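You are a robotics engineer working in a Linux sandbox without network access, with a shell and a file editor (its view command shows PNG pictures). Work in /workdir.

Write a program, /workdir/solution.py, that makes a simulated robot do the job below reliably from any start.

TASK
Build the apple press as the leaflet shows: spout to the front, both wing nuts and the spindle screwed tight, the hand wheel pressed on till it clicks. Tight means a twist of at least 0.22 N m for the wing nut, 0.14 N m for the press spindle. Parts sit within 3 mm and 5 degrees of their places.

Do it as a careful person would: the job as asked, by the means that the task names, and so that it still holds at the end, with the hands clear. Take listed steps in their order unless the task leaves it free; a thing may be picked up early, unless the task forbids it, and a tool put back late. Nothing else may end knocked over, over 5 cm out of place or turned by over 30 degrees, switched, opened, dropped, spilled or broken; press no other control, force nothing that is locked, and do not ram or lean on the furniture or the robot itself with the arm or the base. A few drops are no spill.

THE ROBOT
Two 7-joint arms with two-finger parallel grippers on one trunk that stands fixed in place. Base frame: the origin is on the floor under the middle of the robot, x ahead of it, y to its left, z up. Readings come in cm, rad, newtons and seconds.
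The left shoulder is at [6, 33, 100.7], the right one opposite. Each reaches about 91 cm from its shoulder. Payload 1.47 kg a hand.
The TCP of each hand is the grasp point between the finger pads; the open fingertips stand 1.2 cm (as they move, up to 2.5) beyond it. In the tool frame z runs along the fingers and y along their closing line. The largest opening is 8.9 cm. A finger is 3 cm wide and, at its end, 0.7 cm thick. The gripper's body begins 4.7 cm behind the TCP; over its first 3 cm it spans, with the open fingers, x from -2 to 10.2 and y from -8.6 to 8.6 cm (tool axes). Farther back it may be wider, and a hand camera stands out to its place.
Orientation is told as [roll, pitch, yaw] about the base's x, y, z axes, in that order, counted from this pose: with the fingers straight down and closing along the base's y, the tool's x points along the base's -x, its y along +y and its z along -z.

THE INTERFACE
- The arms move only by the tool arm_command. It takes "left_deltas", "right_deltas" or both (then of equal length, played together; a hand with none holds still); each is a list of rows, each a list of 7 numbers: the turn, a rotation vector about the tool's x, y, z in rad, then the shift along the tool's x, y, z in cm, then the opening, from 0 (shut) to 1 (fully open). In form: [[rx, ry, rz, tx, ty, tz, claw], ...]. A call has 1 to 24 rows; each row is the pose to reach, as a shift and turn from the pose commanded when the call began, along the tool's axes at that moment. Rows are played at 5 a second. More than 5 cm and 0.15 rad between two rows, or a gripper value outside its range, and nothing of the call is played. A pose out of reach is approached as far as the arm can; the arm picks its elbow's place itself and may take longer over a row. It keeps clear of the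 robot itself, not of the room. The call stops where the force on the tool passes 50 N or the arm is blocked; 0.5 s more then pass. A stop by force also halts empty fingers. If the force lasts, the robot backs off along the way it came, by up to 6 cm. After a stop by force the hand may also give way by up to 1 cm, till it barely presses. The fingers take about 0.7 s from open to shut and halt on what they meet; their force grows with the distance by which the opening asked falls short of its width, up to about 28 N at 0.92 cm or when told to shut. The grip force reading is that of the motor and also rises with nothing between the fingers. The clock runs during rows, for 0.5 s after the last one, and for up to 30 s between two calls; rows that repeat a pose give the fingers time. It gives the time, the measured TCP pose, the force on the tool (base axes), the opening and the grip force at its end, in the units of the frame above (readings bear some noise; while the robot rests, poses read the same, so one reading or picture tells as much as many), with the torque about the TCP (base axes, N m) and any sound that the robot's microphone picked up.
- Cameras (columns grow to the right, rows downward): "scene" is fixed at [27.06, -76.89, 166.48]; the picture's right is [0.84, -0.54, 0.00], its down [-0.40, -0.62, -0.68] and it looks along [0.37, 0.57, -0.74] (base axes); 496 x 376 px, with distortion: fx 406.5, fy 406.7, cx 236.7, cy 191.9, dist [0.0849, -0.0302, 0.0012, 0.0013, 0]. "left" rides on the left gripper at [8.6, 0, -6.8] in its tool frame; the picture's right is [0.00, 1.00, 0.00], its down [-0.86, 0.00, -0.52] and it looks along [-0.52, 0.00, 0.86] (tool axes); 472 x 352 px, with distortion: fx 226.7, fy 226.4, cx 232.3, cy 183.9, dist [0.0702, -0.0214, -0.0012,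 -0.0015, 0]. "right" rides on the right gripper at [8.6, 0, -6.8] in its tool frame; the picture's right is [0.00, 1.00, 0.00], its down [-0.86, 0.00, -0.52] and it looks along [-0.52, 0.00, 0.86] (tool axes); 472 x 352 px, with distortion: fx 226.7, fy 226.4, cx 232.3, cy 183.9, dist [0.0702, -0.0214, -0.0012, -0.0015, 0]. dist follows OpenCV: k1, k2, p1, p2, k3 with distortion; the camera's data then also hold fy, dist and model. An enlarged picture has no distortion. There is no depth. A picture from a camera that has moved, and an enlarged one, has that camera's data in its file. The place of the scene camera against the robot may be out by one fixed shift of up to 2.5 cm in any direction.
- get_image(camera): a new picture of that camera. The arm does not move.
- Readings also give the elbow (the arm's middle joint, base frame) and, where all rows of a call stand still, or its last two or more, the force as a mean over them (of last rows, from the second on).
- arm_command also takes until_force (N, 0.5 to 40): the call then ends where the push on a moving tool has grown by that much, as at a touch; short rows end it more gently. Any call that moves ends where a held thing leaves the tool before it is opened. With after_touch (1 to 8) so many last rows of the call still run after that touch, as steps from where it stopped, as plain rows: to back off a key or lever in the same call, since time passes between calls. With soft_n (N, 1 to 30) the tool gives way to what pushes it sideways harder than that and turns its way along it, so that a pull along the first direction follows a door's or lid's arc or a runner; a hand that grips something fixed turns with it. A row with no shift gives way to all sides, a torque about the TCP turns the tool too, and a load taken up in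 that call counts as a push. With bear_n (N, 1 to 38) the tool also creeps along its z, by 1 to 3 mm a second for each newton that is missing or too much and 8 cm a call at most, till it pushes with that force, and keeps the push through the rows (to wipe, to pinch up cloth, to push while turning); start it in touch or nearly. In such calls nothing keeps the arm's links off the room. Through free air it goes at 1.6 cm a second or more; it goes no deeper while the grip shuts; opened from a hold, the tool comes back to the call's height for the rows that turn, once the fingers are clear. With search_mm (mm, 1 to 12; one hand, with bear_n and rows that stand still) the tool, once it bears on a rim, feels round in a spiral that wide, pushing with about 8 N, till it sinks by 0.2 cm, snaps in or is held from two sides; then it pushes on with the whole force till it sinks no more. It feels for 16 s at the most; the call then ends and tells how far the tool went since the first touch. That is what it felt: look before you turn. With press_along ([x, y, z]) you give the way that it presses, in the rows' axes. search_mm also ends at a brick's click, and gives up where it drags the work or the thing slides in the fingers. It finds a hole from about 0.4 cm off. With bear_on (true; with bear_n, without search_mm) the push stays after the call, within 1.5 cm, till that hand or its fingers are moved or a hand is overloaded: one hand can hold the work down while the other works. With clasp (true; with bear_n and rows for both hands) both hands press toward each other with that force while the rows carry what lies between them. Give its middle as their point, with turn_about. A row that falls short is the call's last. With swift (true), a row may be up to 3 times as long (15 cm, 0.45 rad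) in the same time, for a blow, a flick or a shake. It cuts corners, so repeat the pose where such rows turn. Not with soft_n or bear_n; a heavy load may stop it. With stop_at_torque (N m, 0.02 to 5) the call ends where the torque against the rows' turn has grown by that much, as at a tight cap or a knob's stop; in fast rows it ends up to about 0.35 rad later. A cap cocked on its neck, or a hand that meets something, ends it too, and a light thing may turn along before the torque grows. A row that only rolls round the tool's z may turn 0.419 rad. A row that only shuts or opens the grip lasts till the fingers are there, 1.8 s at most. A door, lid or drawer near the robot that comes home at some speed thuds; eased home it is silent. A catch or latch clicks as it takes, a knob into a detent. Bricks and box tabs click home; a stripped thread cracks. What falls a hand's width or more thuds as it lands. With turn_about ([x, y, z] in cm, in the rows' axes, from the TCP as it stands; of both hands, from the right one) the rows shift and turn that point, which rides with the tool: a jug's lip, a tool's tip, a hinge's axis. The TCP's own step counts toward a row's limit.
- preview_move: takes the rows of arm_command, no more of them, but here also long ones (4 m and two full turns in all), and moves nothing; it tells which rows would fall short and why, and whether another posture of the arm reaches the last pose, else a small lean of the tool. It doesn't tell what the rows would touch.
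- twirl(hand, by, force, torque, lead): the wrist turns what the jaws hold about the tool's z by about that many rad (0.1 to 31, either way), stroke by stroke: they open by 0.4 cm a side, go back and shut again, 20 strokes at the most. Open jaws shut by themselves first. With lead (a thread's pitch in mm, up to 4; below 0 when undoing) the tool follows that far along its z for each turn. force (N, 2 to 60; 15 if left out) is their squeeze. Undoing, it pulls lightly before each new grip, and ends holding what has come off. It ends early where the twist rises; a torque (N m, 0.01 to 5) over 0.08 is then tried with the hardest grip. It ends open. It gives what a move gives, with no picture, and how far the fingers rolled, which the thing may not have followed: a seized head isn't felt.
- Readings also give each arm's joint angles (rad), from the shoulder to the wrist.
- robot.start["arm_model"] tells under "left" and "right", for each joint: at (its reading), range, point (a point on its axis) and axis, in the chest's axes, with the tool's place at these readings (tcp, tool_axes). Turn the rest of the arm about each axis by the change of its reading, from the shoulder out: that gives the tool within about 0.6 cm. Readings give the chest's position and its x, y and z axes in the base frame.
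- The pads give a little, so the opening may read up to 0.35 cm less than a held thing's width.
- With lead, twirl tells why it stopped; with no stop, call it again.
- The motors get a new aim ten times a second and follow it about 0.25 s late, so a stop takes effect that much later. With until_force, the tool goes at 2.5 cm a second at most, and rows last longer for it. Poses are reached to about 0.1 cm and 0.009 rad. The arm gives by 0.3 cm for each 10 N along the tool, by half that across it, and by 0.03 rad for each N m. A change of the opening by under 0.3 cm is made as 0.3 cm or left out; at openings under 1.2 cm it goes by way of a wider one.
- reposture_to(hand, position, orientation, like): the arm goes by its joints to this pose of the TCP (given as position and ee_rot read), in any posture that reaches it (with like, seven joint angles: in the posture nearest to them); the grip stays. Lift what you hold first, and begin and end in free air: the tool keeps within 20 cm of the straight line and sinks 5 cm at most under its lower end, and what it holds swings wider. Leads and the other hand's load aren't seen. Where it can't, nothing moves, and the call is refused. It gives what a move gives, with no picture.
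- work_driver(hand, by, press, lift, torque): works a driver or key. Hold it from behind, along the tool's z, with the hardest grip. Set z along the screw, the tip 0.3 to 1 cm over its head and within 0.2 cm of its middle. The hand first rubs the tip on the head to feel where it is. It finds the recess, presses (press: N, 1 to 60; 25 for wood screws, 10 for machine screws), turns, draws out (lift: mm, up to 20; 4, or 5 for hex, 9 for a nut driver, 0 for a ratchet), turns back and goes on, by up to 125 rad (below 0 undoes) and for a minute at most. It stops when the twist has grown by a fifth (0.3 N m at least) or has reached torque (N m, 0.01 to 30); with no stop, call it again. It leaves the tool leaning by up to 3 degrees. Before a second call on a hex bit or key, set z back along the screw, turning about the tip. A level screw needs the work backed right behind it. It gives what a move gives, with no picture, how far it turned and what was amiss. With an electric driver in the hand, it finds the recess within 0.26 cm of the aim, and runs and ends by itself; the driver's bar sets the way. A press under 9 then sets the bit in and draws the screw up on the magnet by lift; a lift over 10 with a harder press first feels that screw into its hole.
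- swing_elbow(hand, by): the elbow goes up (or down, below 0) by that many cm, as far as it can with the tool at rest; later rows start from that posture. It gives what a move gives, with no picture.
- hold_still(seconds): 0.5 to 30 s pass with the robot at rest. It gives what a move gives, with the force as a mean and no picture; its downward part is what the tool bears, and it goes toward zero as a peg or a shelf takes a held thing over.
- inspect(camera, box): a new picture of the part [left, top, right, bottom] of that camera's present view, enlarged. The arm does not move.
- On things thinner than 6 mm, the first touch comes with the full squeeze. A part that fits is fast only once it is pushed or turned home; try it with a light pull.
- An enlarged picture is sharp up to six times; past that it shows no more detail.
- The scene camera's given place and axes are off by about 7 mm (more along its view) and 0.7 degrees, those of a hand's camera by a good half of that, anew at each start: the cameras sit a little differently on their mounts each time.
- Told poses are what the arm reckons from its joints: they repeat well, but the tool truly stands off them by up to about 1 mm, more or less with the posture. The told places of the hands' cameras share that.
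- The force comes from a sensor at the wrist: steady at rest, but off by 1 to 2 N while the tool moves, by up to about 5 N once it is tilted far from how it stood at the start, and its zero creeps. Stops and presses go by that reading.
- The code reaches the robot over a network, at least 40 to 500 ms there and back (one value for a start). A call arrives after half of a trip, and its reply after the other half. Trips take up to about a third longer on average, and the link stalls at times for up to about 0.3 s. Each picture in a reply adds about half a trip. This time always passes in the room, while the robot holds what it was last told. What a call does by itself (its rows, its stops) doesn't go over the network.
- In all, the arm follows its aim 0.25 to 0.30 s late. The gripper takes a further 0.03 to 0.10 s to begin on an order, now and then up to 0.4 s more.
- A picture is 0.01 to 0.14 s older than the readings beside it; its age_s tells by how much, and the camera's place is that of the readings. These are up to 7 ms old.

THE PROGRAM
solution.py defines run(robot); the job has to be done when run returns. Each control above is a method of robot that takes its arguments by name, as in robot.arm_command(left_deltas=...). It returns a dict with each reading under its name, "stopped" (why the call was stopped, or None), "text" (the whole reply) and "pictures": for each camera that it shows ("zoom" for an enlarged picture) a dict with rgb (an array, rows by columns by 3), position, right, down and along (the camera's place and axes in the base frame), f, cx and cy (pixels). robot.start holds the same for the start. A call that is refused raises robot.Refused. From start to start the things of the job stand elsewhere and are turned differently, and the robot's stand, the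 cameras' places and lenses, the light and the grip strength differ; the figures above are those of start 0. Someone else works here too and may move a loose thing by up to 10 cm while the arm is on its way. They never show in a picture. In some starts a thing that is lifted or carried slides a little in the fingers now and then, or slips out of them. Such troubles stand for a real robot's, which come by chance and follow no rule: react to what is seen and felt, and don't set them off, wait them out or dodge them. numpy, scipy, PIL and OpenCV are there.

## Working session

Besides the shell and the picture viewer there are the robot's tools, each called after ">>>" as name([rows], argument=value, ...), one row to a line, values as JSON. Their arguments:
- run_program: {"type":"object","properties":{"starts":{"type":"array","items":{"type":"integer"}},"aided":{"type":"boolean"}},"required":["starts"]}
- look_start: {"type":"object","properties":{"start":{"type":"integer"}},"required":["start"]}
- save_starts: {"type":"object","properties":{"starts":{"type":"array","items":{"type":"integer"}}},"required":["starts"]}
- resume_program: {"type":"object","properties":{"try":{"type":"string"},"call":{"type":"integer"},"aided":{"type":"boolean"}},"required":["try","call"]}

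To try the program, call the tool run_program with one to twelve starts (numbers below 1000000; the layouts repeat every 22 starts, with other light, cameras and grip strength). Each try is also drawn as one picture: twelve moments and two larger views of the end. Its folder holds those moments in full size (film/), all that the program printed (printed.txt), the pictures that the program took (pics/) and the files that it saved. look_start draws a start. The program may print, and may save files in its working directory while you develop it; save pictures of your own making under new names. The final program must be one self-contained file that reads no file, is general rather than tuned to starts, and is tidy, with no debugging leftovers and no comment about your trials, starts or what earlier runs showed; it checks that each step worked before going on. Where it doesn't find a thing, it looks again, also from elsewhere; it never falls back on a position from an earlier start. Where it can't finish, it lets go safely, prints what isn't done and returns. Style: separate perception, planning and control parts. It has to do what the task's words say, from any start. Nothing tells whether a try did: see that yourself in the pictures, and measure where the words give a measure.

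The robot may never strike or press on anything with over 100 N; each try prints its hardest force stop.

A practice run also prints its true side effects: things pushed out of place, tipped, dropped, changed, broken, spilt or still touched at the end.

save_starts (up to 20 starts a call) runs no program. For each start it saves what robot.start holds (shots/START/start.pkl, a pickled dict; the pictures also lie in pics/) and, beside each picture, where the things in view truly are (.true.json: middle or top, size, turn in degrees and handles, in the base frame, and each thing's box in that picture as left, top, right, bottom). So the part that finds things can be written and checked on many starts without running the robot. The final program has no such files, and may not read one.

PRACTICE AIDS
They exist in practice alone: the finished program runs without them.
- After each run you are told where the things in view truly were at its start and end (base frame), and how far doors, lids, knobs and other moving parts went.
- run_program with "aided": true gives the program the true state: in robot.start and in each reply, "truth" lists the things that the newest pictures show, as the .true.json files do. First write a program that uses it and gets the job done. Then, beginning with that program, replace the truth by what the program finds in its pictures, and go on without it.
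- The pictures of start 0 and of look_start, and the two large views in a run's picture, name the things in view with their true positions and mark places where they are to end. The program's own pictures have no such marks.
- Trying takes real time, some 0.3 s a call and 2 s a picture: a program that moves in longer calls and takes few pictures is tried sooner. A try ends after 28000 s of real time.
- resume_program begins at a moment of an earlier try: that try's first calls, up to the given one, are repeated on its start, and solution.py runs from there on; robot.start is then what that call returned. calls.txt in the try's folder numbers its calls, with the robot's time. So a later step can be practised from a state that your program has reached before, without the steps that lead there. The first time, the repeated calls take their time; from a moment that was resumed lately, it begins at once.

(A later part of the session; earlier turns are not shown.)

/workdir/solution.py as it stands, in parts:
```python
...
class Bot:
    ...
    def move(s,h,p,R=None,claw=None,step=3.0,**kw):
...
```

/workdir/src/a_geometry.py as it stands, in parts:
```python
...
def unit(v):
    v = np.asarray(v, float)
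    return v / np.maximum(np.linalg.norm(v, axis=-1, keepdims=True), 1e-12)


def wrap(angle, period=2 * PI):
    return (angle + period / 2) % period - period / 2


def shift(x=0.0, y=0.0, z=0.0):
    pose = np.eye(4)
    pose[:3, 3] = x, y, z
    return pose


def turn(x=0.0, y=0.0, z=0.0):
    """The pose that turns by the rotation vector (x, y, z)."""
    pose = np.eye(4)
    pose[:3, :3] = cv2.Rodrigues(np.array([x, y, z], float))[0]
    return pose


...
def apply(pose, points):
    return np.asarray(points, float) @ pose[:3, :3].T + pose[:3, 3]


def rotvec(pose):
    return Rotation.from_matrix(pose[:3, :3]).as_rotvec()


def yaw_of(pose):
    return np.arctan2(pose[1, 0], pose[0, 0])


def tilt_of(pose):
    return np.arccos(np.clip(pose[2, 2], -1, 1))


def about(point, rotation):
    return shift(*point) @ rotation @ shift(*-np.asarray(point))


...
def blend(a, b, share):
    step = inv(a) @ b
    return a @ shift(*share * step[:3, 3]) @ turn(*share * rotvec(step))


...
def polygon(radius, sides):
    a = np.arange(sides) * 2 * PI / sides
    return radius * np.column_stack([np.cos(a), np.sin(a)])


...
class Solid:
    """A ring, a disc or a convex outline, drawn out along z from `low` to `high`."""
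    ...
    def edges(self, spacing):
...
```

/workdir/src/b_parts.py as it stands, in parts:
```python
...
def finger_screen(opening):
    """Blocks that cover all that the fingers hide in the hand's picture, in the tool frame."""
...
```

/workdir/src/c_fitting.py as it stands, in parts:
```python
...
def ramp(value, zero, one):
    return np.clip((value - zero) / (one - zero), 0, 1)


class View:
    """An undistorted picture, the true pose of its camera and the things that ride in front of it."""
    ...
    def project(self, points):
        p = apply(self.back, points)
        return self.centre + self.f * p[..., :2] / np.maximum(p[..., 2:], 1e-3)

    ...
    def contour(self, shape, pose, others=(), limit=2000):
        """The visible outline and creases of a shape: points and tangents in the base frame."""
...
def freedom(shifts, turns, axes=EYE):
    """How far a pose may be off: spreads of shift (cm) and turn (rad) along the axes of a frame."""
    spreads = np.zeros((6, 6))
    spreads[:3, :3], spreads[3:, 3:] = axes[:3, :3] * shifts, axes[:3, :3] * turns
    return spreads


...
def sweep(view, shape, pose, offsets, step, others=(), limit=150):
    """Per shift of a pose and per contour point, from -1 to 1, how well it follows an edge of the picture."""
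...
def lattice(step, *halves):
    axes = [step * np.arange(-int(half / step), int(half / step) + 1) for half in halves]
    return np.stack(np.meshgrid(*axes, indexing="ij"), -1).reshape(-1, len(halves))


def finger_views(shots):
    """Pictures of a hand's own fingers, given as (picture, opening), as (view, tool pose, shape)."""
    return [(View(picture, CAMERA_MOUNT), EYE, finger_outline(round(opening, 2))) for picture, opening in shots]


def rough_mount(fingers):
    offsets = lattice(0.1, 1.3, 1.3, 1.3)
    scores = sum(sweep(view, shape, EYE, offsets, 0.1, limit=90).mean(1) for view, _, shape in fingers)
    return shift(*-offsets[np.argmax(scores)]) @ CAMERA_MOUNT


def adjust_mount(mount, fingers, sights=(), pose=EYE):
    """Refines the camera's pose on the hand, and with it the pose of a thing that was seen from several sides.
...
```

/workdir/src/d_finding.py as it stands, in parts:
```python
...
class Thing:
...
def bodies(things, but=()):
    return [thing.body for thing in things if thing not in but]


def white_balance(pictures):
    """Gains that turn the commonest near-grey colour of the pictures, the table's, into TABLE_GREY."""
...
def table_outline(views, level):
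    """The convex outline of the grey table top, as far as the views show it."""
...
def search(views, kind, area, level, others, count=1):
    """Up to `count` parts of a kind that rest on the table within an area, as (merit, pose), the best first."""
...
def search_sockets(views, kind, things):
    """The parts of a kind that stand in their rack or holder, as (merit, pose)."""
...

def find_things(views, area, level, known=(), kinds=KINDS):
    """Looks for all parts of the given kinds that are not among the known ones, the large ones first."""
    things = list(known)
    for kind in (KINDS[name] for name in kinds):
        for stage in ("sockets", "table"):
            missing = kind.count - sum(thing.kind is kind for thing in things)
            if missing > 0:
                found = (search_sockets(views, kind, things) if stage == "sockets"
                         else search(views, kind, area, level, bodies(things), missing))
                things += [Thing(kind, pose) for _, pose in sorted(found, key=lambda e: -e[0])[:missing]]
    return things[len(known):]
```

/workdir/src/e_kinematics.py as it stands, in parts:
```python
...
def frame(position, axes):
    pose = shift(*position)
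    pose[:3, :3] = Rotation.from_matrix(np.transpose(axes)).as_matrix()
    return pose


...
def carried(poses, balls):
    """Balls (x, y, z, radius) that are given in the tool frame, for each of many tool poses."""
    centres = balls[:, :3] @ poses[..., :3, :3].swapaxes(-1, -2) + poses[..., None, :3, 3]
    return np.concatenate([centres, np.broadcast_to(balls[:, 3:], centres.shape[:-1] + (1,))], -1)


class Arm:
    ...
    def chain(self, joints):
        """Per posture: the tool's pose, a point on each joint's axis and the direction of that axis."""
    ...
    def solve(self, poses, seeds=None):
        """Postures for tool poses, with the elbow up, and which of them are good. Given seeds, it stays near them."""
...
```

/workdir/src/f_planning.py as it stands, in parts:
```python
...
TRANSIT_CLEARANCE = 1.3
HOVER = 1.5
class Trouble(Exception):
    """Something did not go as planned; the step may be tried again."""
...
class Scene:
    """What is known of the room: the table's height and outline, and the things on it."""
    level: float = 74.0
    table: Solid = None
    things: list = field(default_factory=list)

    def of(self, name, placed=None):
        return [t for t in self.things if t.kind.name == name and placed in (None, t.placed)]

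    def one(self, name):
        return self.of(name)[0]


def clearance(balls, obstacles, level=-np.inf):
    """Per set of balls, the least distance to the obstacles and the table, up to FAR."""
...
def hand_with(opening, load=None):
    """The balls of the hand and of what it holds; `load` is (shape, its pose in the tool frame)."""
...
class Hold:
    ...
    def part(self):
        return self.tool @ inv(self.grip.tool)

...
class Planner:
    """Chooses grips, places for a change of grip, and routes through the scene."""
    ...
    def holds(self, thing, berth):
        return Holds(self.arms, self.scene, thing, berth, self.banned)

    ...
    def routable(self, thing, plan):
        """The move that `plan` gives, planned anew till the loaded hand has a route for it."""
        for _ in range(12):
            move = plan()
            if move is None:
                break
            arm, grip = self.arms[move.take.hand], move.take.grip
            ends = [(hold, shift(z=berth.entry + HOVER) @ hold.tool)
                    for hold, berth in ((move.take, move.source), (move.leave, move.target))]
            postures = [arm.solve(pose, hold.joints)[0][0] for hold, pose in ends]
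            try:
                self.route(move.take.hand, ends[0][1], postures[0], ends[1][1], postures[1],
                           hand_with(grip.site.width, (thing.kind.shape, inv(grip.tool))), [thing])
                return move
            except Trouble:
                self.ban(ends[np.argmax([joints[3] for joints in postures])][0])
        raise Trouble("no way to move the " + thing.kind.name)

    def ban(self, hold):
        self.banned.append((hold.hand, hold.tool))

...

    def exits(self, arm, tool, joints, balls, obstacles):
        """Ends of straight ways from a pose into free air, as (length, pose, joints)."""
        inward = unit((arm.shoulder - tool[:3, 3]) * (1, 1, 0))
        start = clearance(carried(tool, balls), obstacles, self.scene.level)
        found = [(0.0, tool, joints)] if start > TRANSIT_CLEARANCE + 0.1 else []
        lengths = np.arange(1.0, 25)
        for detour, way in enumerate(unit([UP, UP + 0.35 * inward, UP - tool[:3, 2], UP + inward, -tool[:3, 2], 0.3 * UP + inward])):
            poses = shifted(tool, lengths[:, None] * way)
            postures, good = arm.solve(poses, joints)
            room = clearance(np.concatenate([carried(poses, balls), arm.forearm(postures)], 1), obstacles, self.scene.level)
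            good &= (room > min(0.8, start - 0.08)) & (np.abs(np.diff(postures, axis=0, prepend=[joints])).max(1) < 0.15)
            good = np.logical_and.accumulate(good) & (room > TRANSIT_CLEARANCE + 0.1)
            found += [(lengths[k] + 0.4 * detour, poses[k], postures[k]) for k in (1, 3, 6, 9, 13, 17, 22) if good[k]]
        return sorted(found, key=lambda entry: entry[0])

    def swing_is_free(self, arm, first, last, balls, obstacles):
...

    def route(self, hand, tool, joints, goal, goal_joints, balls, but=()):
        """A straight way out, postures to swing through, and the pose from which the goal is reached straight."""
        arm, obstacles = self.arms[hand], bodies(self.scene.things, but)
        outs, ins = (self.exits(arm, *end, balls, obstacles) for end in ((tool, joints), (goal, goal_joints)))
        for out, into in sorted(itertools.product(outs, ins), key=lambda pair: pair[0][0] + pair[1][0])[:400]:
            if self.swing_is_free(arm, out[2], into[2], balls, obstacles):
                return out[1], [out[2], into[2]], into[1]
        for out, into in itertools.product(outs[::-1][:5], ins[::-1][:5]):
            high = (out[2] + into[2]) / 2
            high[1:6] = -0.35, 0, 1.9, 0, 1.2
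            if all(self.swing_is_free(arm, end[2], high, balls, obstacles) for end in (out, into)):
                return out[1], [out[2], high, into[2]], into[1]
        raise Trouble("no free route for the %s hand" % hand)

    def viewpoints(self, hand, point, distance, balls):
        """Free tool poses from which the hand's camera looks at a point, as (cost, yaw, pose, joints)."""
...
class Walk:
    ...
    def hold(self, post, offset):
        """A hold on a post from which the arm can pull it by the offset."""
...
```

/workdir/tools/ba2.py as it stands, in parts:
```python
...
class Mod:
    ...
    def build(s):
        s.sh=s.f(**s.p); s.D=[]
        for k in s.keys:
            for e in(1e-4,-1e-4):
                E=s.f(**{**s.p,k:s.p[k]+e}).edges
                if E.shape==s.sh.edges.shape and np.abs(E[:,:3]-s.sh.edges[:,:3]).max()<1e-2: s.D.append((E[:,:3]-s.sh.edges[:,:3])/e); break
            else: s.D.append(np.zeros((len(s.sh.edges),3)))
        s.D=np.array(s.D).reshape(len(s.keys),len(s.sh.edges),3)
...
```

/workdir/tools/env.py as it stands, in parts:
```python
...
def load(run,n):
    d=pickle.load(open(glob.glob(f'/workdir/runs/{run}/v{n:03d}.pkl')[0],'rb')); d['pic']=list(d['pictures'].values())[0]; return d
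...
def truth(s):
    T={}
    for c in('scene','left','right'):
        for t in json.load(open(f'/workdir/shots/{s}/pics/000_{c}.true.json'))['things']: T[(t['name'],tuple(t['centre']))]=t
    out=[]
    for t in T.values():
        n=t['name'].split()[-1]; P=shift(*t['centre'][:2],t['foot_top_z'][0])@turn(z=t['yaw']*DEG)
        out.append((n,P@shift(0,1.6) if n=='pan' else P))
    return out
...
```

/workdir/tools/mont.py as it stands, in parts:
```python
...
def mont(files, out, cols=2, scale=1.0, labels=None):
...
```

View /workdir/start0/pics/000_scene.png

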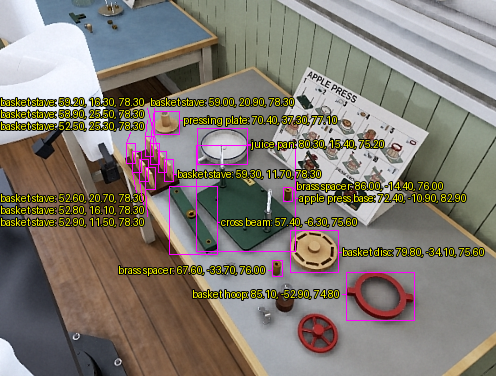

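```bash
cd /workdir && ls v | head -80; ls runs | head -40; ls runs/008_start*/; cat runs/008_start*/calls.txt | head -20; cat exp/e5.py; cat tools/mont.py tools/vm.py
```

```text
a.png
b.png
ba0.pkl
ba1.pkl
ba2.pkl
c.png
det0.png
det1.png
det10.png
det11.png
det2.png
det3.png
det4.png
det5.png
det6.png
det7.png
det8.png
det9.png
mounts.pkl
world0.pkl
world1.pkl
world10.pkl
world11.pkl
world2.pkl
world3.pkl
world4.pkl
world5.pkl
world6.pkl
world7.pkl
world8.pkl
world9.pkl
002_start0
003_start0
004_start0
005_start0
006_start3
007_start0
007_start1
007_start10
007_start11
007_start2
007_start3
007_start4
007_start5
007_start6
007_start7
007_start8
007_start9
008_start3
calls.txt
film
film.png
pics
printed.txt
solution.py
v000.pkl
1 3.1 s reposture_to
2 6.2 s reposture_to
3 9.0 s arm_command
4 11.4 s arm_command
5 12.9 s arm_command
6 14.7 s arm_command
7 16.1 s hold_still
8 18.8 s arm_command
9 21.4 s arm_command
10 24.0 s arm_command
11 26.6 s arm_command
12 29.2 s arm_command
13 32.0 s arm_command
14 34.8 s arm_command
15 37.6 s arm_command
16 40.4 s arm_command
17 42.1 s arm_command
18 43.6 s hold_still
19 45.4 s arm_command
20 49.5 s arm_command
def run(robot):
    b=Bot(robot)
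    for h,p in (('right',[50,-35,108]),('left',[50,30,108])):
        q=list(robot.start[h+'_joint angles']); q[6]=0; q[0]=0;q[2]=0;q[4]=0
        r=b.rep(h,p,ori(180,-31.25),q)
    def still(): b.last=robot.hold_still(seconds=0.7)
    h='right'
    T={t['name']:t for t in robot.start['truth']}['apple press base']
    a=np.radians(T['yaw']); c=np.array(T['centre']); post=c+10.8*np.array([np.cos(a),np.sin(a),0]); print(post)
    R=ori(200,-50)
    b.move(h,[post[0]-5,post[1]-1.8,100],R,claw=0.6)
    b.move(h,[post[0]-5,post[1]-1.8,82],R)
    b.move(h,[post[0]-1,post[1]-.4,80],R)
    b.move(h,[post[0]-1,post[1]-.4,80],R,claw=0); still()
    for k in range(2,19,2):
        b.move(h,[post[0]-1-k,post[1]-.4,80],R,step=0.3,until_force=35); b.say(h,'drag'); print([(t['centre'],t['yaw'],t['tilt']) for t in b.last['truth'] if 'base' in t['name']])
        if b.last['stopped']: break
    p,_=b.pose(h)
    b.move(h,p,claw=0.6); still()
    b.move(h,p+[-5,-2,4]); b.move(h,p+[-6,-2,25]); b.image(h)
import sys, cv2, numpy as np
def mont(files, out, cols=2, scale=1.0, labels=None):
    ims=[cv2.imread(f) if isinstance(f,str) else f for f in files]
    ims=[cv2.resize(i,None,fx=scale,fy=scale,interpolation=cv2.INTER_CUBIC if scale>1 else cv2.INTER_AREA) for i in ims]
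    h=max(i.shape[0] for i in ims); w=max(i.shape[1] for i in ims)
    rows=(len(ims)+cols-1)//cols
    M=np.zeros((rows*h,cols*w,3),np.uint8)
    for k,i in enumerate(ims):
        M[k//cols*h:k//cols*h+i.shape[0],k%cols*w:k%cols*w+i.shape[1]]=i
        if labels: cv2.putText(M,str(labels[k]),(k%cols*w+3,k//cols*h+14),cv2.FONT_HERSHEY_SIMPLEX,0.45,(0,255,255),1)
    cv2.imwrite(out,M)
if __name__=='__main__':
    mont(sys.argv[4:],sys.argv[1],int(sys.argv[2]),float(sys.argv[3]),[f.split('/')[1]+'/'+f.split('/')[-1][:-4] for f in sys.argv[4:]])
import sys,pickle,glob,cv2
sys.path.insert(0,'/workdir/tools')
from mont import mont
def load(run,n):
    d=pickle.load(open(glob.glob(f'/workdir/runs/{run}*/v{n:03d}.pkl')[0],'rb')); d['pic']=list(d['pictures'].values())[0]; return d
if __name__=='__main__':
    out,run,cols,sc=sys.argv[1:5]; ns=[int(x) for x in sys.argv[5:]]
    mont([load(run,n)['pic']['rgb'][:,:,::-1].copy() for n in ns],out,int(cols),float(sc),ns)
```

```bash
cd /workdir && python3 - <<'E'
exec(open('/workdir/tools/env.py').read())
ims=[load(f'007_start{s}',0)['pic']['rgb'][:,:,::-1].copy() for s in (0,1,2,3,4,5)]
print(ims[0].shape)
mont(ims,'v/a.png',3,0.62,list(range(6)))
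d=load('007_start0',0); print({k:(v if k not in('pictures','pic','arm_model','truth') else '') for k,v in d.items()}); print({k:v for k,v in d['pic'].items() if k!='rgb'})
import json
for s in range(12):
    for c in('scene',):
        j=json.load(open(f'shots/{s}/pics/000_{c}.true.json'))
        print(s,[k for k in j if k!='things'],[ (t['name'],t['centre']) for t in j['things'] if 'leaf' in t['name']])
E
```

```text
(351, 472, 3)
{'stopped': None, 'text': '1.47 times; it has an f, cx and cy of its own', 't': 10.6, 'left_position': [52.95, 24.0, 111.98], 'left_ee_rot': [-0.003, 0.546, 3.14], 'left_ft_force': [0.0, 0.4, 0.3], 'left_mean force': [0.01, 0.42, 0.32], 'left_ft_torque': [-0.06, 0.04, -0.02], 'left_grip_width': 8.88, 'left_gripper_force': 0.0, 'left_joint angles': [-0.086, -0.41, 0.269, 2.201, 0.007, 0.799, 0.188], 'left_elbow': [-0.89, 30.99, 129.58], 'right_position': [52.99, -10.01, 112.03], 'right_ee_rot': [0.003, 0.546, -3.138], 'right_ft_force': [-2.0, -0.3, -1.2], 'right_mean force': [-1.98, -0.26, -1.21], 'right_ft_torque': [0.01, -0.37, 0.02], 'right_grip_width': 8.88, 'right_gripper_force': 0.1, 'right_joint angles': [0.363, -0.208, 0.171, 2.009, -0.309, 0.881, 0.677], 'right_elbow': [4.81, -32.51, 130.4], 'chest position': [-0.0, -0.01, 100.7], 'chest axes': [[1.0, 0.0, 0.0], [0.0, 1.0, 0.0], [0.0, 0.0, 1.0]], '1.47 times; it has an f, cx and cy of its own': '', 'hand': 'right', 'pictures': '', 'pic': ''}
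{'position': array([ 56.92,  -9.96, 122.3 ]), 'right': array([ 0.001, -1.   ,  0.003]), 'down': array([-1.   , -0.001, -0.005]), 'along': array([ 0.005, -0.003, -1.   ]), 'f': 332.2, 'cx': 231.5, 'cy': 259.9, 'age_s': 0.024}
0 ['time_s'] []
1 ['time_s'] []
2 ['time_s'] []
3 ['time_s'] []
4 ['time_s'] []
5 ['time_s'] []
6 ['time_s'] []
7 ['time_s'] []
8 ['time_s'] []
9 ['time_s'] []
10 ['time_s'] []
11 ['time_s'] []
```

View /workdir/v/a.png

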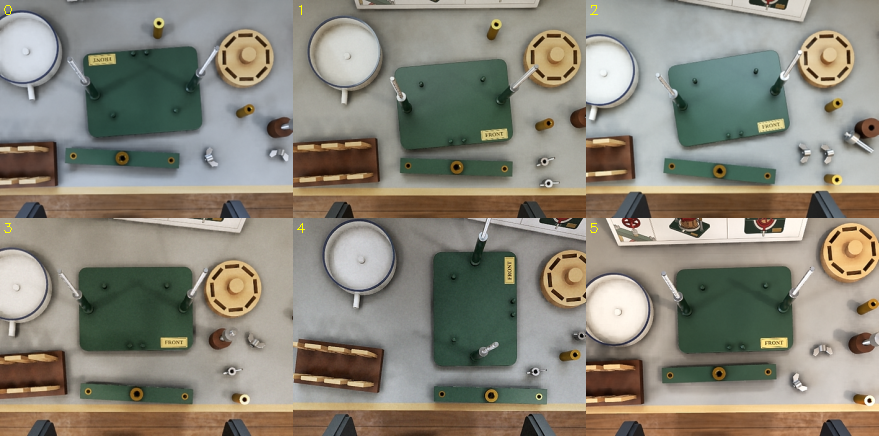

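```bash
cd /workdir && cat > src/g_control.py <<'E'


# ======================================================================================
# Control: moving the hands
# ======================================================================================

FAST, STEADY, SLOW, CREEP = 3.0, 1.0, 0.35, 0.1
ROW_TURN, ROWS_PER_CALL = 0.11, 22
DOWN = turn(y=PI)


def line(start, goal, step):
    """Poses on the straight way between two poses, at most `step` apart."""
    distance, angle = gap(start, goal)
    count = int(max(distance / step, angle / ROW_TURN)) + 1
    return [blend(start, goal, (k + 1) / count) for k in range(count)]


def outward(x, y, z, tilt):
    """A tool pose with the camera on the far side and the fingers tilted away from the robot."""
    return shift(x, y, z) @ turn(z=PI) @ turn(y=tilt) @ DOWN


class Hand:
    """One arm with its gripper and camera. `load` is the thing that it holds, and `grasp` that thing's pose in it."""

    def __init__(self, robot, readings, name, arm):
        self.robot, self.readings, self.name, self.arm = robot, readings, name, arm
        self.lens = {key: value for key, value in robot.start["pictures"][name].items() if key != "rgb"}
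        self.mount, self.balance = CAMERA_MOUNT, 1.0
        self.claw, self.load, self.grasp = 1.0, None, EYE
        self.rest = outward(40, 1.5 * arm.shoulder[1], 112, 25 * DEG)

    def read(self, key):
        return np.array(self.readings[self.name + "_" + key], float)

    @property
    def pose(self):
        return frame(self.read("position"), Rotation.from_euler("xyz", self.read("ee_rot")).as_matrix().T) @ DOWN

    @property
    def joints(self):
        return self.read("joint angles")

    @property
    def width(self):
        return float(self.read("grip_width"))

    @property
    def balls(self):
        return hand_with(self.width, (self.load.kind.shape, self.grasp) if self.load else None)

    def call(self, control, **arguments):
        """Calls a control of the robot and keeps its readings. Gives why it was stopped, or None."""
        try:
            reply = getattr(self.robot, control)(**arguments)
        except self.robot.Refused as refusal:
            raise Trouble("%s was refused: %s" % (control, refusal))
        self.readings.update(reply)
        if self.load:
            self.load.pose = self.pose @ self.grasp
        return reply["stopped"]

    def rows(self, steps, **guards):
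        """Plays rows of (turn, shift), and rests at the last."""
        rows = [[*map(float, step), self.claw] for step in steps]
        return self.call("arm_command", **{self.name + "_deltas": rows + 2 * rows[-1:]}, **guards)

    def follow(self, poses, **guards):
        for first in range(0, len(poses), ROWS_PER_CALL):
            steps = inv(self.pose) @ np.array(poses[first:first + ROWS_PER_CALL])
            if stopped := self.rows([(*rotvec(step), *step[:3, 3]) for step in steps], **guards):
                return stopped
        return None

    def pass_through(self, poses, **guards):
        """Follows poses that are believed to be free, and checks that the last is reached."""
        stopped = self.follow(poses, **guards)
        if stopped or gap(self.pose, poses[-1])[0] > 1.0:
            raise Trouble("the %s hand did not arrive: %s" % (self.name, stopped or "out of reach"))

    def go(self, goal, step=STEADY, **guards):
        if gap(self.pose, goal) > (0.01, 0.0):
            self.pass_through(line(self.pose, goal, step), **guards)

    def trim(self, goal):
        """Goes to a pose close by, as exactly as the arm can."""
        for _ in range(3):
            distance, angle = gap(self.pose, goal)
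            if distance < 0.025 and angle < 0.003:
                break
            self.pass_through(line(self.pose, goal, SLOW))

    def feel(self, goal, step, force):
        """Moves toward a pose till something is touched, and tells whether it was."""
        return self.follow(line(self.pose, goal, step), until_force=force) is not None

    def swing(self, first, last):
        """Leads the tool along the way that it takes when all joints turn at once between two postures."""
        tools = self.arm.chain(np.linspace(first, last, 21))[0]
        steps = np.array([gap(a, b) for a, b in zip(tools, tools[1:])])
        count = 2 + int(1.25 * 20 * (steps / (FAST, ROW_TURN)).max())
        shares = np.linspace(0, 1, count + 1)[1:, None]
        self.pass_through(self.arm.chain(first + (last - first) * (shares - 0.04 * np.sin(2 * PI * shares)))[0])

    def take_posture(self, pose, joints):
        angles = Rotation.from_matrix((pose @ DOWN)[:3, :3]).as_euler("xyz")
        self.call("reposture_to", hand=self.name, position=pose[:3, 3].tolist(), orientation=angles.tolist(), like=joints.tolist())
        self.call("hold_still", seconds=0.6)

    def open_to(self, opening):
        claw = float(np.clip(opening / FULL_OPENING, 0, 1))
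        if abs(claw - self.claw) > 0.01:
            self.claw = claw
            self.rows([np.zeros(6)])

    def picture(self, box):
        return self.robot.inspect(camera=self.name, box=[int(side) for side in box])["pictures"]["zoom"]

    def view_of(self, picture, tool, opening, distance=48.0):
        return View(picture, tool @ self.mount, [(finger_screen(round(opening, 1)), tool)], self.balance, distance)

    def pixels(self, points):
        """Where points lie in the camera's whole, distorted picture."""
        p = apply(inv(self.pose @ self.mount), points)
        flat = np.clip(p[:, :2] / np.maximum(p[:, 2:], 1.0), -1.2, 1.2)
        squares, (k1, k2) = (flat ** 2).sum(1, keepdims=True), self.lens["dist"][:2]
        return flat * (1 + k1 * squares + k2 * squares ** 2) * self.lens["f"] + (self.lens["cx"], self.lens["cy"])

    def look(self, points, margin=1.0):
        """An enlarged view that takes in the points, as far as the camera sees them."""
        pixels, size = self.pixels(points), np.array(self.robot.start["pictures"][self.name]["rgb"].shape[1::-1])
        distance = max(5.0, apply(inv(self.pose @ self.mount), np.mean(points, axis=0))[2])
        border = margin * self.lens["f"] / distance
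        low, high = np.clip(pixels.min(0) - border, 0, size), np.clip(pixels.max(0) + border, 0, size)
        half = size * np.clip(((high - low) / size).max(), 1 / 6, 1) / 2
        centre = np.clip((low + high) / 2, half, size - half)
        return self.view_of(self.picture([*centre - half, *centre + half]), self.pose, self.width, distance)


class Mover:
    """Moves the hands about the scene, one at a time, while the other rests at its side."""

    def __init__(self, robot):
        self.readings = dict(robot.start)
        chest = frame(robot.start["chest position"], robot.start["chest axes"])
        arms = {name: Arm(robot.start["arm_model"][name], chest) for name in ("right", "left")}
        self.hands = {name: Hand(robot, self.readings, name, arm) for name, arm in arms.items()}
        self.scene = Scene()
        self.planner = Planner(arms, self.scene)

    def unfold(self):
        """Brings both arms to rest, in the kind of posture that the planner reckons with."""
        for hand in self.hands.values():
            hand.take_posture(hand.rest, hand.arm.solve(hand.rest)[0][0])

    def rest(self, hand):
        if gap(hand.pose, hand.rest)[0] > 3:
            self._travel(hand, hand.rest, hand.arm.solve(hand.rest)[0][0])

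    def travel(self, hand, goal, joints=None, opening=None):
        """Goes through free air to a pose, and on the way sets the fingers of an empty hand."""
        for other in self.hands.values():
            if other is not hand:
                self.rest(other)
        self._travel(hand, goal, hand.arm.solve(goal, joints)[0][0], opening)

    def _travel(self, hand, goal, joints, opening=None):
        arriving = hand.balls if opening is None else hand_with(opening)
        out, postures, into = self.planner.route(hand.name, (hand.pose, hand.joints, hand.balls), (goal, joints, arriving), [hand.load])
        hand.go(out, STEADY if hand.load else 2 * STEADY)
        if opening is not None:
            hand.claw = min(1.0, opening / FULL_OPENING)
        for first, last in zip(postures, postures[1:]):
            hand.swing(first, last)
        if np.abs(hand.joints - postures[-1]).max() > 0.5:
            hand.take_posture(into, postures[-1])
        hand.go(goal, STEADY)
E
python3 - <<'E'
import re
p='/workdir/src/f_planning.py'; s=open(p).read()
old=s[s.index("    def route(self, hand, tool"):s.index("        for out, into in sorted(itertools.product(outs, ins)")]
new='''    def route(self, hand, start, goal, but=()):
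        """A straight way out, postures to swing through, and the pose from which the goal is reached straight.

        Start and goal are each given as (tool pose, joints, balls of the hand).
        """
        arm, obstacles = self.arms[hand], bodies(self.scene.things, but)
        balls = start[2] if start[2] is goal[2] else np.vstack([start[2], goal[2]])
        outs, ins = (self.exits(arm, *end, balls, obstacles) for end in (start, goal))
'''
s=s.replace(old,new)
s=s.replace('''    def exits(self, arm, tool, joints, balls, obstacles):
        """Ends of straight ways from a pose into free air, as (length, pose, joints)."""
        inward = unit((arm.shoulder - tool[:3, 3]) * (1, 1, 0))
        start = clearance(carried(tool, balls), obstacles, self.scene.level)
        found = [(0.0, tool, joints)] if start > TRANSIT_CLEARANCE + 0.1 else []
''','''    def exits(self, arm, tool, joints, balls, later_balls, obstacles):
        """Ends of straight ways from a pose to where the later balls, too, are in free air, as (length, pose, joints)."""
        def is_free(poses):
            return clearance(carried(poses, later_balls), obstacles, self.scene.level) > TRANSIT_CLEARANCE + 0.1

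        inward = unit((arm.shoulder - tool[:3, 3]) * (1, 1, 0))
        start = clearance(carried(tool, balls), obstacles, self.scene.level)
        found = [(0.0, tool, joints)] if is_free(tool) else []
''')
s=s.replace('''            good = np.logical_and.accumulate(good) & (room > TRANSIT_CLEARANCE + 0.1)
            found += [(lengths[k] + 0.4 * detour, poses[k], postures[k]) for k in (1, 3, 6, 9, 13, 17, 22) if good[k]]
''','''            good = np.logical_and.accumulate(good) & (room > TRANSIT_CLEARANCE + 0.1)
            found += [(lengths[k] + 0.4 * detour, poses[k], postures[k]) for k in (1, 3, 6, 9, 13, 17, 22)
                      if good[k] and is_free(poses[k])]
''')
old=s[s.index("            arm, grip = self.arms[move.take.hand], move.take.grip"):s.index('        raise Trouble("no way to move the "')]
new='''            arm, grip, holds = self.arms[move.take.hand], move.take.grip, (move.take, move.leave)
            balls = hand_with(grip.site.width, (thing.kind.shape, inv(grip.tool)))
            poses = [shift(z=berth.entry + HOVER) @ hold.tool for hold, berth in zip(holds, (move.source, move.target))]
            ends = [(pose, arm.solve(pose, hold.joints)[0][0], balls) for hold, pose in zip(holds, poses)]
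            try:
                self.route(move.take.hand, *ends, [thing])
                return move
            except Trouble:
                self.ban(holds[np.argmax([end[1][3] for end in ends])])
'''
s=s.replace(old,new)
open(p,'w').write(s)
E
```

```text
(no output)
```

```bash
cd /workdir && python3 - <<'E'
p='/workdir/src/d_finding.py'; s=open(p).read()
old=s[s.index("def find_things("):]
new='''def find_parts(views, kind, area, scene_level, things, count):
    """Up to `count` parts of a kind that are not among the known things, in their sockets or on the table."""
    found = [Thing(kind, pose) for _, pose in sorted(search_sockets(views, kind, things), key=lambda e: -e[0])[:count]]
    if len(found) < count:
        found += [Thing(kind, pose) for _, pose in search(views, kind, area, scene_level, bodies(things + found), count - len(found))]
    return found


def patch(point, radius):
    """The part of the table round a point."""
    return Solid("table", 0, 200, outline=polygon(radius, 8) + point[:2])


def track(views, shape, pose, spreads, reach, others, centre=None):
    """Fits a part that may be off sideways by `reach`: first by trying shifts, then by its edges."""
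    step = max(0.08, reach / 8)
    offsets = lattice(step, reach, reach, 0)
    scores = sum(sweep(view, shape, pose, offsets, step, others).mean(1) for view in views) / len(views)
    best = offsets[np.argmax(scores - 0.05 * np.linalg.norm(offsets, axis=1) / reach)]
    return max((fit(views, shape, shift(*offset) @ pose, spreads, 0.2, others, centre) for offset in (0 * best, best)),
               key=lambda found: found.support)


def fit_held(view, shape, pose, tool, others):
    """Fits a part that lies between the pads, where it can only slide along them and swing about their closing line."""
    centre = apply(inv(pose), tool[:3, 3] + tool[:3, 2])
    firm = fit([view], shape, pose, freedom((0.1, 0.03, 0.015), (0.006, 0.01, 0.03), tool), 0.2, others, centre)
    offsets = lattice(0.12, 1.0, 0, 1.5) @ tool[:3, :3].T
    swung = [about(apply(pose, centre), turn(*angle * tool[:3, 1])) @ pose for angle in np.arange(-8, 9) * 2.5 * DEG]
    scores = np.array([sweep(view, shape, p, offsets, 0.12, others, 100).mean(1) for p in swung])
    k, j = np.unravel_index(np.argmax(scores), scores.shape)
    free = freedom((0.5, 0.04, 0.5), (0.01, 0.1, 0.05), tool)
    slid = max((fit([view], shape, start, free, 0.2, others, centre) for start in (firm.pose, shift(*offsets[j]) @ swung[k])),
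               key=lambda found: found.support)
    return slid if slid.support > firm.support + 0.08 else firm
'''
s=s.replace(old,new).replace("scene_level","level")
open(p,'w').write(s)
E
cat > src/h_lookout.py <<'E'


# ======================================================================================
# Control: looking about
# ======================================================================================

FINGER_SHOTS = ((0.2, (130, 190, 340, 346)), (0.55, (100, 150, 370, 352)), (1.0, (45, 72, 425, 352)))
FINGER_STATIONS = {"right": -58, "left": 32}
STATIONS = (("left", 47), ("left", 21), ("right", -6), ("right", -33), ("right", -60))
OVERVIEW, TILES = (70, 0, 400, 246), ((138, 95, 326, 235), (138, 0, 326, 140))


def corners_of(thing):
    return apply(thing.pose, np.vstack([solid.corners for solid in thing.kind.shape.solids]))


def ball(point, radius):
    return point + radius * np.vstack([np.eye(3), -np.eye(3)])


class Lookout:
    """Takes pictures with the hands' cameras and keeps the scene up to date."""

    def __init__(self, mover):
        self.mover, self.scene, self.planner, self.hands = mover, mover.scene, mover.planner, mover.hands

    def survey(self, shifted_by=(0, 0)):
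        """Pictures of the whole table, as (hand, picture, tool pose, box)."""
        shots = []
        for name, y in STATIONS:
            hand = self.hands[name]
            self.mover.travel(hand, outward(53 + shifted_by[0], y + shifted_by[1], 112, 31 * DEG), opening=FULL_OPENING)
            shots += [(hand, hand.picture(box), hand.pose, box) for box in (OVERVIEW,) + TILES]
        return shots

    @staticmethod
    def views_for(kind, shots):
        """Large parts are looked for in the overviews, small ones in the enlarged tiles."""
        small = kind.shape.extent < 4.5 and kind.name != "stave"
        return [hand.view_of(picture, tool, FULL_OPENING) for hand, picture, tool, box in shots if (box in TILES) == small]

    def shoot_fingers(self, hand):
        self.mover.travel(hand, outward(70, FINGER_STATIONS[hand.name], 104, 50 * DEG))
        shots = []
        for claw, box in FINGER_SHOTS:
            hand.open_to(claw * FULL_OPENING)
            hand.call("hold_still", seconds=0.6)
            shots.append((hand.picture(box), hand.width))
        return finger_views(shots)

    def sides_of(self, hand, thing, count):
        """Viewpoints on a thing that differ as much as possible."""
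        options = [o for o in self.planner.viewpoints(hand.name, thing.middle, 36, hand.balls) if o[0] < 2.6]
        chosen = options[:1]
        while len(chosen) < min(count, len(options)):
            chosen.append(max(options, key=lambda o: min(gap(o[2], c[2])[1] + 0.02 * gap(o[2], c[2])[0] for c in chosen)))
        return sorted(chosen, key=lambda option: option[3][6]), len(options)

    def calibrate(self, hand, fingers, targets):
        """Finds how the camera sits on the hand, from its fingers and from a part seen from several sides."""
        (sides, _), thing = max(((self.sides_of(hand, thing, 5), thing) for thing in targets), key=lambda e: e[0][1])
        shape, sights = thing.kind.shape, []
        for _, _, pose, joints in sides:
            self.mover.travel(hand, pose, joints)
            view = hand.look(corners_of(thing), 3.0)
            found = track([view], shape, thing.pose, ON_LEVEL, 1.5, ())
            if found.support > 0.45:
                sights.append((view, hand.pose, shape))
                thing.pose = found.pose
        for _ in range(2):
            hand.mount, thing.pose, _ = adjust_mount(hand.mount, fingers, sights, thing.pose)
        return thing.pose[2, 3]

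    def get_bearings(self):
        """Calibrates the cameras and finds the table and all that stands on it."""
        scene = self.scene
        fingers = {hand: self.shoot_fingers(hand) for hand in self.hands.values()}
        shots = self.survey()
        for hand, views in fingers.items():
            hand.mount = adjust_mount(rough_mount(views), views)[0]
            hand.balance = white_balance([picture for owner, picture, _, box in shots if owner is hand and box == OVERVIEW])
        scene.table = Solid("table", 0, 200, outline=table_outline(self.views_for(KINDS["base"], shots), scene.level))
        self.read_survey(shots, ("base", "pan", "disc"))
        targets = scene.of("pan") + scene.of("disc")
        if targets:
            scene.level = float(np.mean([self.calibrate(hand, views, targets) for hand, views in fingers.items()]))
        scene.things.clear()
        self.read_survey(shots, KINDS)
        for thing in [thing for thing in scene.things if thing.kind.colour == "steel"]:
            self.study(thing)

    def read_survey(self, shots, names):
        """Adds the parts that a survey shows and that are not yet known."""
        scene = self.scene
        for kind in (KINDS[name] for name in names):
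            if missing := kind.count - len(scene.of(kind.name)):
                scene.things += find_parts(self.views_for(kind, shots), kind, scene.table, scene.level,
                                           scene.things + scene.decoys, missing)

    def visit(self, point, distance, hand=None, avoid=()):
        """Brings a camera over a point, and gives its hand; `avoid` lists tool poses that were tried before."""
        options = [(cost + 0.01 * gap(h.pose, pose)[0] + 0.3 * gap(h.pose, pose)[1] + 2.0 * (hand not in (None, h))
                    + sum(2 * ramp(gap(tried, pose)[1], 1.5, 0) for tried in avoid), h, pose, joints)
                   for h in self.hands.values() for reach in (distance, distance + 8)
                   for cost, _, pose, joints in self.planner.viewpoints(h.name, point, reach, hand_with(FULL_OPENING))]
        if not options:
            raise Trouble("no viewpoint")
        _, hand, pose, joints = min(options, key=lambda option: option[0])
        self.mover.travel(hand, pose, joints, FULL_OPENING)
        return hand

    def study(self, thing):
        """Takes a close look at a doubtful part; it is struck from the scene if it turns out to be none."""
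        scene, point = self.scene, thing.middle
        view = self.visit(point, 28).look(ball(point, thing.kind.shape.extent + 2))
        scene.things.remove(thing)
        found = find_parts([view], thing.kind, patch(point, 1.5), scene.level, scene.things, 1)
        scene.things += found
        scene.decoys += [] if found else [thing]
        return bool(found)

    def refit(self, hand, thing, spreads=ON_LEVEL, reach=0.6, points=None, centre=None):
        """Fits a thing anew in a fresh picture from where the hand is."""
        view = hand.look(corners_of(thing) if points is None else points)
        return view, track([view], thing.kind.shape, thing.pose, spreads, reach, bodies(self.scene.things, [thing]), centre)

    def check_grasp(self, hand):
        """Measures how the load lies in the hand."""
        load = hand.load
        view = hand.look(corners_of(load))
        found = fit_held(view, load.kind.shape, load.pose, hand.pose, bodies(self.scene.things, [load]))
        hand.grasp, load.pose = inv(hand.pose) @ found.pose, found.pose
        return found
E
python3 - <<'E'
p='/workdir/src/f_planning.py'; s=open(p).read()
s=s.replace('''    """What is known of the room: the table's height and outline, and the things on it."""''','''    """What is known of the room: the table's height and outline, the things on it, and what only looked like a part."""''')
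s=s.replace('''    things: list = field(default_factory=list)

    def of(''','''    things: list = field(default_factory=list)
    decoys: list = field(default_factory=list)

    def of(''')
open(p,'w').write(s)
E
mkdir -p dev && cat > build.sh <<'E'
#!/bin/bash
# ./build.sh            -> final solution.py
# ./build.sh dev/x.py.. -> solution.py with development hooks appended
cd /workdir
cat src/[a-z]_*.py "$@" > solution.py
python3 -m py_compile solution.py && wc -l solution.py
E
chmod +x build.sh
cat > dev/hooks.py <<'E'


# ---- development hooks ----
import pickle, time, base64, zlib
np.set_printoptions(suppress=True, linewidth=220, precision=3)
class Dev:
    calls = 0; n = 0; truth = {}; keep = True; log = None; quiet = False
def say(*a):
    t = ' '.join(str(x) for x in a)
    if Dev.log is None: Dev.log = open('log.txt', 'w')
    Dev.log.write('[%d] %s\n' % (Dev.calls, t)); Dev.log.flush()
class Spy:
    def __init__(s, robot): s._r = robot; s.start = robot.start; s.Refused = robot.Refused; s.note(robot.start)
    def note(s, reply):
        if reply.get('truth'): Dev.truth = reply['truth']
    def __getattr__(s, name):
        f = getattr(s._r, name)
        def g(**k):
            Dev.calls += 1
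            try: r = f(**k)
            except s._r.Refused as e:
                say('REFUSED', name, e); raise
            s.note(r)
            if r.get('stopped') or name in ('twirl',) or k.get('bear_n'):
                say(name, {a: b for a, b in k.items() if 'deltas' not in a}, '->', ' | '.join(l for l in r['text'].split('\n') if not l.startswith(('left_', 'right_', 'chest', 't:', 'truth')))[:420])
            elif r.get('sound') or 'heard' in r.get('text', '') or 'sound' in r.get('text', ''):
                say(name, 'SOUND', [l for l in r['text'].split('\n') if 'heard' in l or 'sound' in l])
            return r
        return g
def true_poses(name):
    out = []
    for t in Dev.truth or []:
        if t['name'].split()[-1] == name:
            P = shift(*t['centre'][:2], t['foot_top_z'][0]) @ turn(z=t['yaw'] * DEG)
            out.append((P @ shift(0, 1.6) if name == 'pan' else P, t))
    return out
def vs_truth(thing, pose=None):
    pose = thing.pose if pose is None else pose
    T = true_poses(thing.kind.name)
    if not T: return ''
    mid = apply(pose, thing.kind.shape.middle)
    if thing.kind.name == 'pan': mid = apply(pose, (0, -1.6, 1.2))
    P, t = min(T, key=lambda e: np.linalg.norm(np.array(e[1]['centre']) - mid))
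    per = {'disc': 45, 'wheel': 72, 'pan': 360, 'base': 360}.get(thing.kind.name, 180)
    return 'err %s yaw %.1f (true tilt %s)' % (np.round(mid - t['centre'], 2), wrap(yaw_of(pose) / DEG - t['yaw'], per), t.get('tilt'))
def ps(p): return '%s y%.1f t%.1f' % (np.round(p[:3, 3], 2), yaw_of(p) / DEG, tilt_of(p) / DEG)
def dp(a, b):
    return '%s %s' % (np.round(b[:3, 3] - a[:3, 3], 3), np.round(rotvec(b @ inv(a)) / DEG, 2))
def overlay(view, items, tag):
    if not Dev.keep: return
    im = cv2.resize(np.clip(view.rgb[:, :, ::-1], 0, 255).astype('u1'), None, fx=1, fy=1)
    for sh, po in items:
        P, _ = view.contour(sh, po, [o for o in items if o[1] is not po])
        for x, y in view.project(P): cv2.circle(im, (int(round(x * 16)), int(round(y * 16))), 8, (0, 255, 0), -1, cv2.LINE_AA, 4)
    cv2.putText(im, '%d %s' % (Dev.calls, tag), (3, 14), cv2.FONT_HERSHEY_SIMPLEX, 0.5, (0, 255, 255), 1)
    cv2.imwrite('o%04d_%s.jpg' % (Dev.calls, tag), im, [cv2.IMWRITE_JPEG_QUALITY, 88])
_look = Hand.look
def look(self, *a, **k):
    v = Dev.view = _look(self, *a, **k)
    if Dev.keep:
        pickle.dump(dict(rgb=np.clip(v.rgb / np.float32(self.balance) + .5, 0, 255).astype('u1'), f=v.f, cx=v.centre[0], cy=v.centre[1], tool=self.pose, mount=self.mount, balance=self.balance, width=self.width, distance=v.scale * v.f,
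                         things=[(t.kind.name, t.pose, t.placed) for t in Dev.scene.things], truth=Dev.truth), open('v%04d.pkl' % Dev.calls, 'wb'))
    return v
Hand.look = look
_refit = Lookout.refit
def refit(self, hand, thing, *a, **k):
    v, f = _refit(self, hand, thing, *a, **k)
    say('refit', thing.kind.name, 'sup %.2f n%d' % (f.support, f.count), dp(thing.pose, f.pose), vs_truth(thing, f.pose))
    overlay(v, [(thing.kind.shape, f.pose)] + bodies(self.scene.things, [thing]), 'fit_' + thing.kind.name)
    return v, f
Lookout.refit = refit
_cg = Lookout.check_grasp
def check_grasp(self, hand, *a, **k):
    g = hand.grasp; f = _cg(self, hand, *a, **k)
    say('grasp', hand.load.kind.name, 'sup %.2f n%d' % (f.support, f.count), 'tool-frame', dp(g, hand.grasp), 'w', hand.width, vs_truth(hand.load))
    overlay(Dev.view, bodies(self.scene.things), 'held_' + hand.load.kind.name)
    return f
Lookout.check_grasp = check_grasp
_tr = Mover._travel
def _travel(self, hand, goal, joints, *a):
    c = Dev.calls; _tr(self, hand, goal, joints, *a)
    say('travel', hand.name, np.round(goal[:3, 3], 1), 'calls', Dev.calls - c, 'miss', dp(goal, hand.pose), 'dq %.2f' % np.abs(hand.joints - joints).max())
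Mover._travel = _travel
def snapshot(mover, tag):
    sc = mover.scene
    st = dict(level=sc.level, table=sc.table.outline, things=[(t.kind.name, t.pose, t.placed) for t in sc.things], calls=Dev.calls,
              hands={n: (h.mount, h.balance, h.claw) for n, h in mover.hands.items()}, start={k: v for k, v in Dev.start.items() if k in ('arm_model', 'chest position', 'chest axes')},
              lens={n: h.lens for n, h in mover.hands.items()}, readings={k: v for k, v in mover.readings.items() if k.startswith(('left_', 'right_'))})
    pickle.dump(st, open('state_%s.pkl' % tag, 'wb')); say('SNAPSHOT', tag)
STATE = None
def prepare(robot):
    robot = Spy(robot)
    st = pickle.loads(zlib.decompress(base64.b64decode(STATE))) if STATE else None
    if st:
        robot.start = {**st['readings'], **robot.start, **st['start'], 'pictures': {n: {**l, 'rgb': np.zeros((352, 472, 3))} for n, l in st['lens'].items()}}
        Dev.calls = st['calls']
    Dev.start = robot.start
    return robot, st
def restore(mover, st):
    Dev.scene = sc = mover.scene
    if st:
        sc.level, sc.table = st['level'], Solid('table', 0, 200, outline=st['table'])
        sc.things += [Thing(KINDS[k], p, pl) for k, p, pl in st['things']]
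        for n, h in mover.hands.items(): h.mount, h.balance, h.claw = st['hands'][n]
E
cat > dev/t1.py <<'E'
def run(robot):
    robot, st = prepare(robot); t0 = time.process_time()
    m = Mover(robot); restore(m, st); L = Lookout(m)
    m.unfold()
    for h in m.hands.values(): say(h.name, h.joints, h.arm.solve(h.rest)[0][0], dp(h.rest, h.pose))
    L.get_bearings()
    say('level', m.scene.level, 'cpu', time.process_time() - t0)
    for h in m.hands.values(): say(h.name, 'mount', dp(CAMERA_MOUNT, h.mount))
    Dev.truth = robot.start.get('truth')
    for t in m.scene.things: say(t.kind.name, ps(t.pose), vs_truth(t))
    snapshot(m, 'found')
    print(len(m.scene.things), 'things', len(m.scene.decoys), 'decoys')
E
./build.sh dev/hooks.py dev/t1.py
```

```text
2049 solution.py
```

>>> run_program(starts=[1,4], aided=true)

```text
start 1: the program ran to its end; ended at 290 s after 118 calls; force stops 0; side effects: none; picture: runs/009_start1/film.png
truly, at the start (base frame, cm): apple press base middle [70.2, -14.6, 82.9], turned -85.0 degrees; juice pan middle [79.8, 10.2, 75.2], turned -93.0 degrees; basket disc middle [80.9, -37.3, 75.6], turned -90.0 degrees; basket stave middle [53.1, 19.1, 78.3], turned -86.0 degrees; basket stave middle [53.4, 14.5, 78.3], turned -86.0 degrees; basket stave middle [53.7, 10.0, 78.3], turned -86.0 degrees; basket stave middle [54.0, 5.4, 78.3], turned -86.0 degrees; basket stave middle [59.5, 19.5, 78.3], turned -86.0 degrees; basket stave middle [59.8, 15.0, 78.3], turned -86.0 degrees; basket stave middle [60.1, 10.4, 78.3], turned -86.0 degrees; basket stave middle [60.4, 5.8, 78.3], turned -86.0 degrees; basket hoop middle [85.3, -56.8, 74.8], turned -99.0 degrees; pressing plate middle [69.7, 30.7,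 77.1], turned -158.0 degrees; cross beam middle [55.7, -15.0, 75.6], turned -92.0 degrees; brass spacer middle [65.3, -35.0, 76.0], turned -145.0 degrees; brass spacer middle [86.8, -23.5, 76.0], turned 39.0 degrees
truly, at the end (base frame, cm): apple press base middle [70.2, -14.6, 82.9], turned -85.0 degrees; juice pan middle [79.8, 10.2, 75.2], turned -93.0 degrees; basket disc middle [80.9, -37.3, 75.6], turned -90.0 degrees; basket stave middle [53.1, 19.1, 78.3], turned -86.0 degrees; basket stave middle [53.4, 14.5, 78.3], turned -86.0 degrees; basket stave middle [53.7, 10.0, 78.3], turned -86.0 degrees; basket stave middle [54.0, 5.4, 78.3], turned -86.0 degrees; basket stave middle [59.5, 19.5, 78.3], turned -86.0 degrees; basket stave middle [59.8, 15.0, 78.3], turned -86.0 degrees; basket stave middle [60.1, 10.4, 78.3], turned -86.0 degrees; basket stave middle [60.4, 5.8, 78.3], turned -86.0 degrees; basket hoop middle [85.3, -56.8, 74.8], turned -99.0 degrees; pressing plate middle [69.7, 30.7, 77.1], turned -158.0 degrees; cross beam middle [55.7, -15.0, 75.6], turned -92.0 degrees; brass spacer middle [65.3, -35.0, 76.0], turned -145.0 degrees; brass spacer middle [86.8, -23.5, 76.0], turned 39.0 degrees
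22 things 0 decoys

start 4: the program ran to its end; ended at 280 s after 116 calls; force stops 0; side effects: none; picture: runs/009_start4/film.png
truly, at the start (base frame, cm): apple press base middle [72.5, -18.5, 82.9], turned 0.0 degrees; juice pan middle [82.3, 7.8, 75.2], turned -96.0 degrees; basket disc middle [79.3, -40.0, 75.6], turned -84.0 degrees; basket stave middle [57.0, 19.8, 78.3], turned -97.0 degrees; basket stave middle [56.5, 15.2, 78.3], turned -97.0 degrees; basket stave middle [55.9, 10.6, 78.3], turned -97.0 degrees; basket stave middle [55.4, 6.1, 78.3], turned -97.0 degrees; basket stave middle [63.4, 19.0, 78.3], turned -97.0 degrees; basket stave middle [62.8, 14.4, 78.3], turned -97.0 degrees; basket stave middle [62.3, 9.9, 78.3], turned -97.0 degrees; basket stave middle [61.7, 5.3, 78.3], turned -97.0 degrees; basket hoop middle [79.2, -60.4, 74.8], turned -108.0 degrees; pressing plate middle [73.3, 29.3, 77.1], turned 94.0 degrees; cross beam middle [52.8, -21.8, 75.6], turned -91.0 degrees; brass spacer middle [61.7, -39.5, 76.0], turned 14.0 degrees; brass spacer middle [65.0, -69.5, 76.0], turned -24.0 degrees
truly, at the end (base frame, cm): apple press base middle [72.5, -18.5, 82.9], turned 0.0 degrees; juice pan middle [82.3, 7.8, 75.2], turned -96.0 degrees; basket disc middle [79.3, -40.0, 75.6], turned -84.0 degrees; basket stave middle [57.0, 19.8, 78.3], turned -97.0 degrees; basket stave middle [56.5, 15.2, 78.3], turned -97.0 degrees; basket stave middle [55.9, 10.6, 78.3], turned -97.0 degrees; basket stave middle [55.4, 6.1, 78.3], turned -97.0 degrees; basket stave middle [63.4, 19.0, 78.3], turned -97.0 degrees; basket stave middle [62.8, 14.4, 78.3], turned -97.0 degrees; basket stave middle [62.3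, 9.9, 78.3], turned -97.0 degrees; basket stave middle [61.7, 5.3, 78.3], turned -97.0 degrees; basket hoop middle [79.2, -60.4, 74.8], turned -108.0 degrees; pressing plate middle [73.3, 29.3, 77.1], turned 94.0 degrees; cross beam middle [52.8, -21.8, 75.6], turned -91.0 degrees; brass spacer middle [61.7, -39.5, 76.0], turned 14.0 degrees; brass spacer middle [65.0, -69.5, 76.0], turned -24.0 degrees
22 things 0 decoys
```

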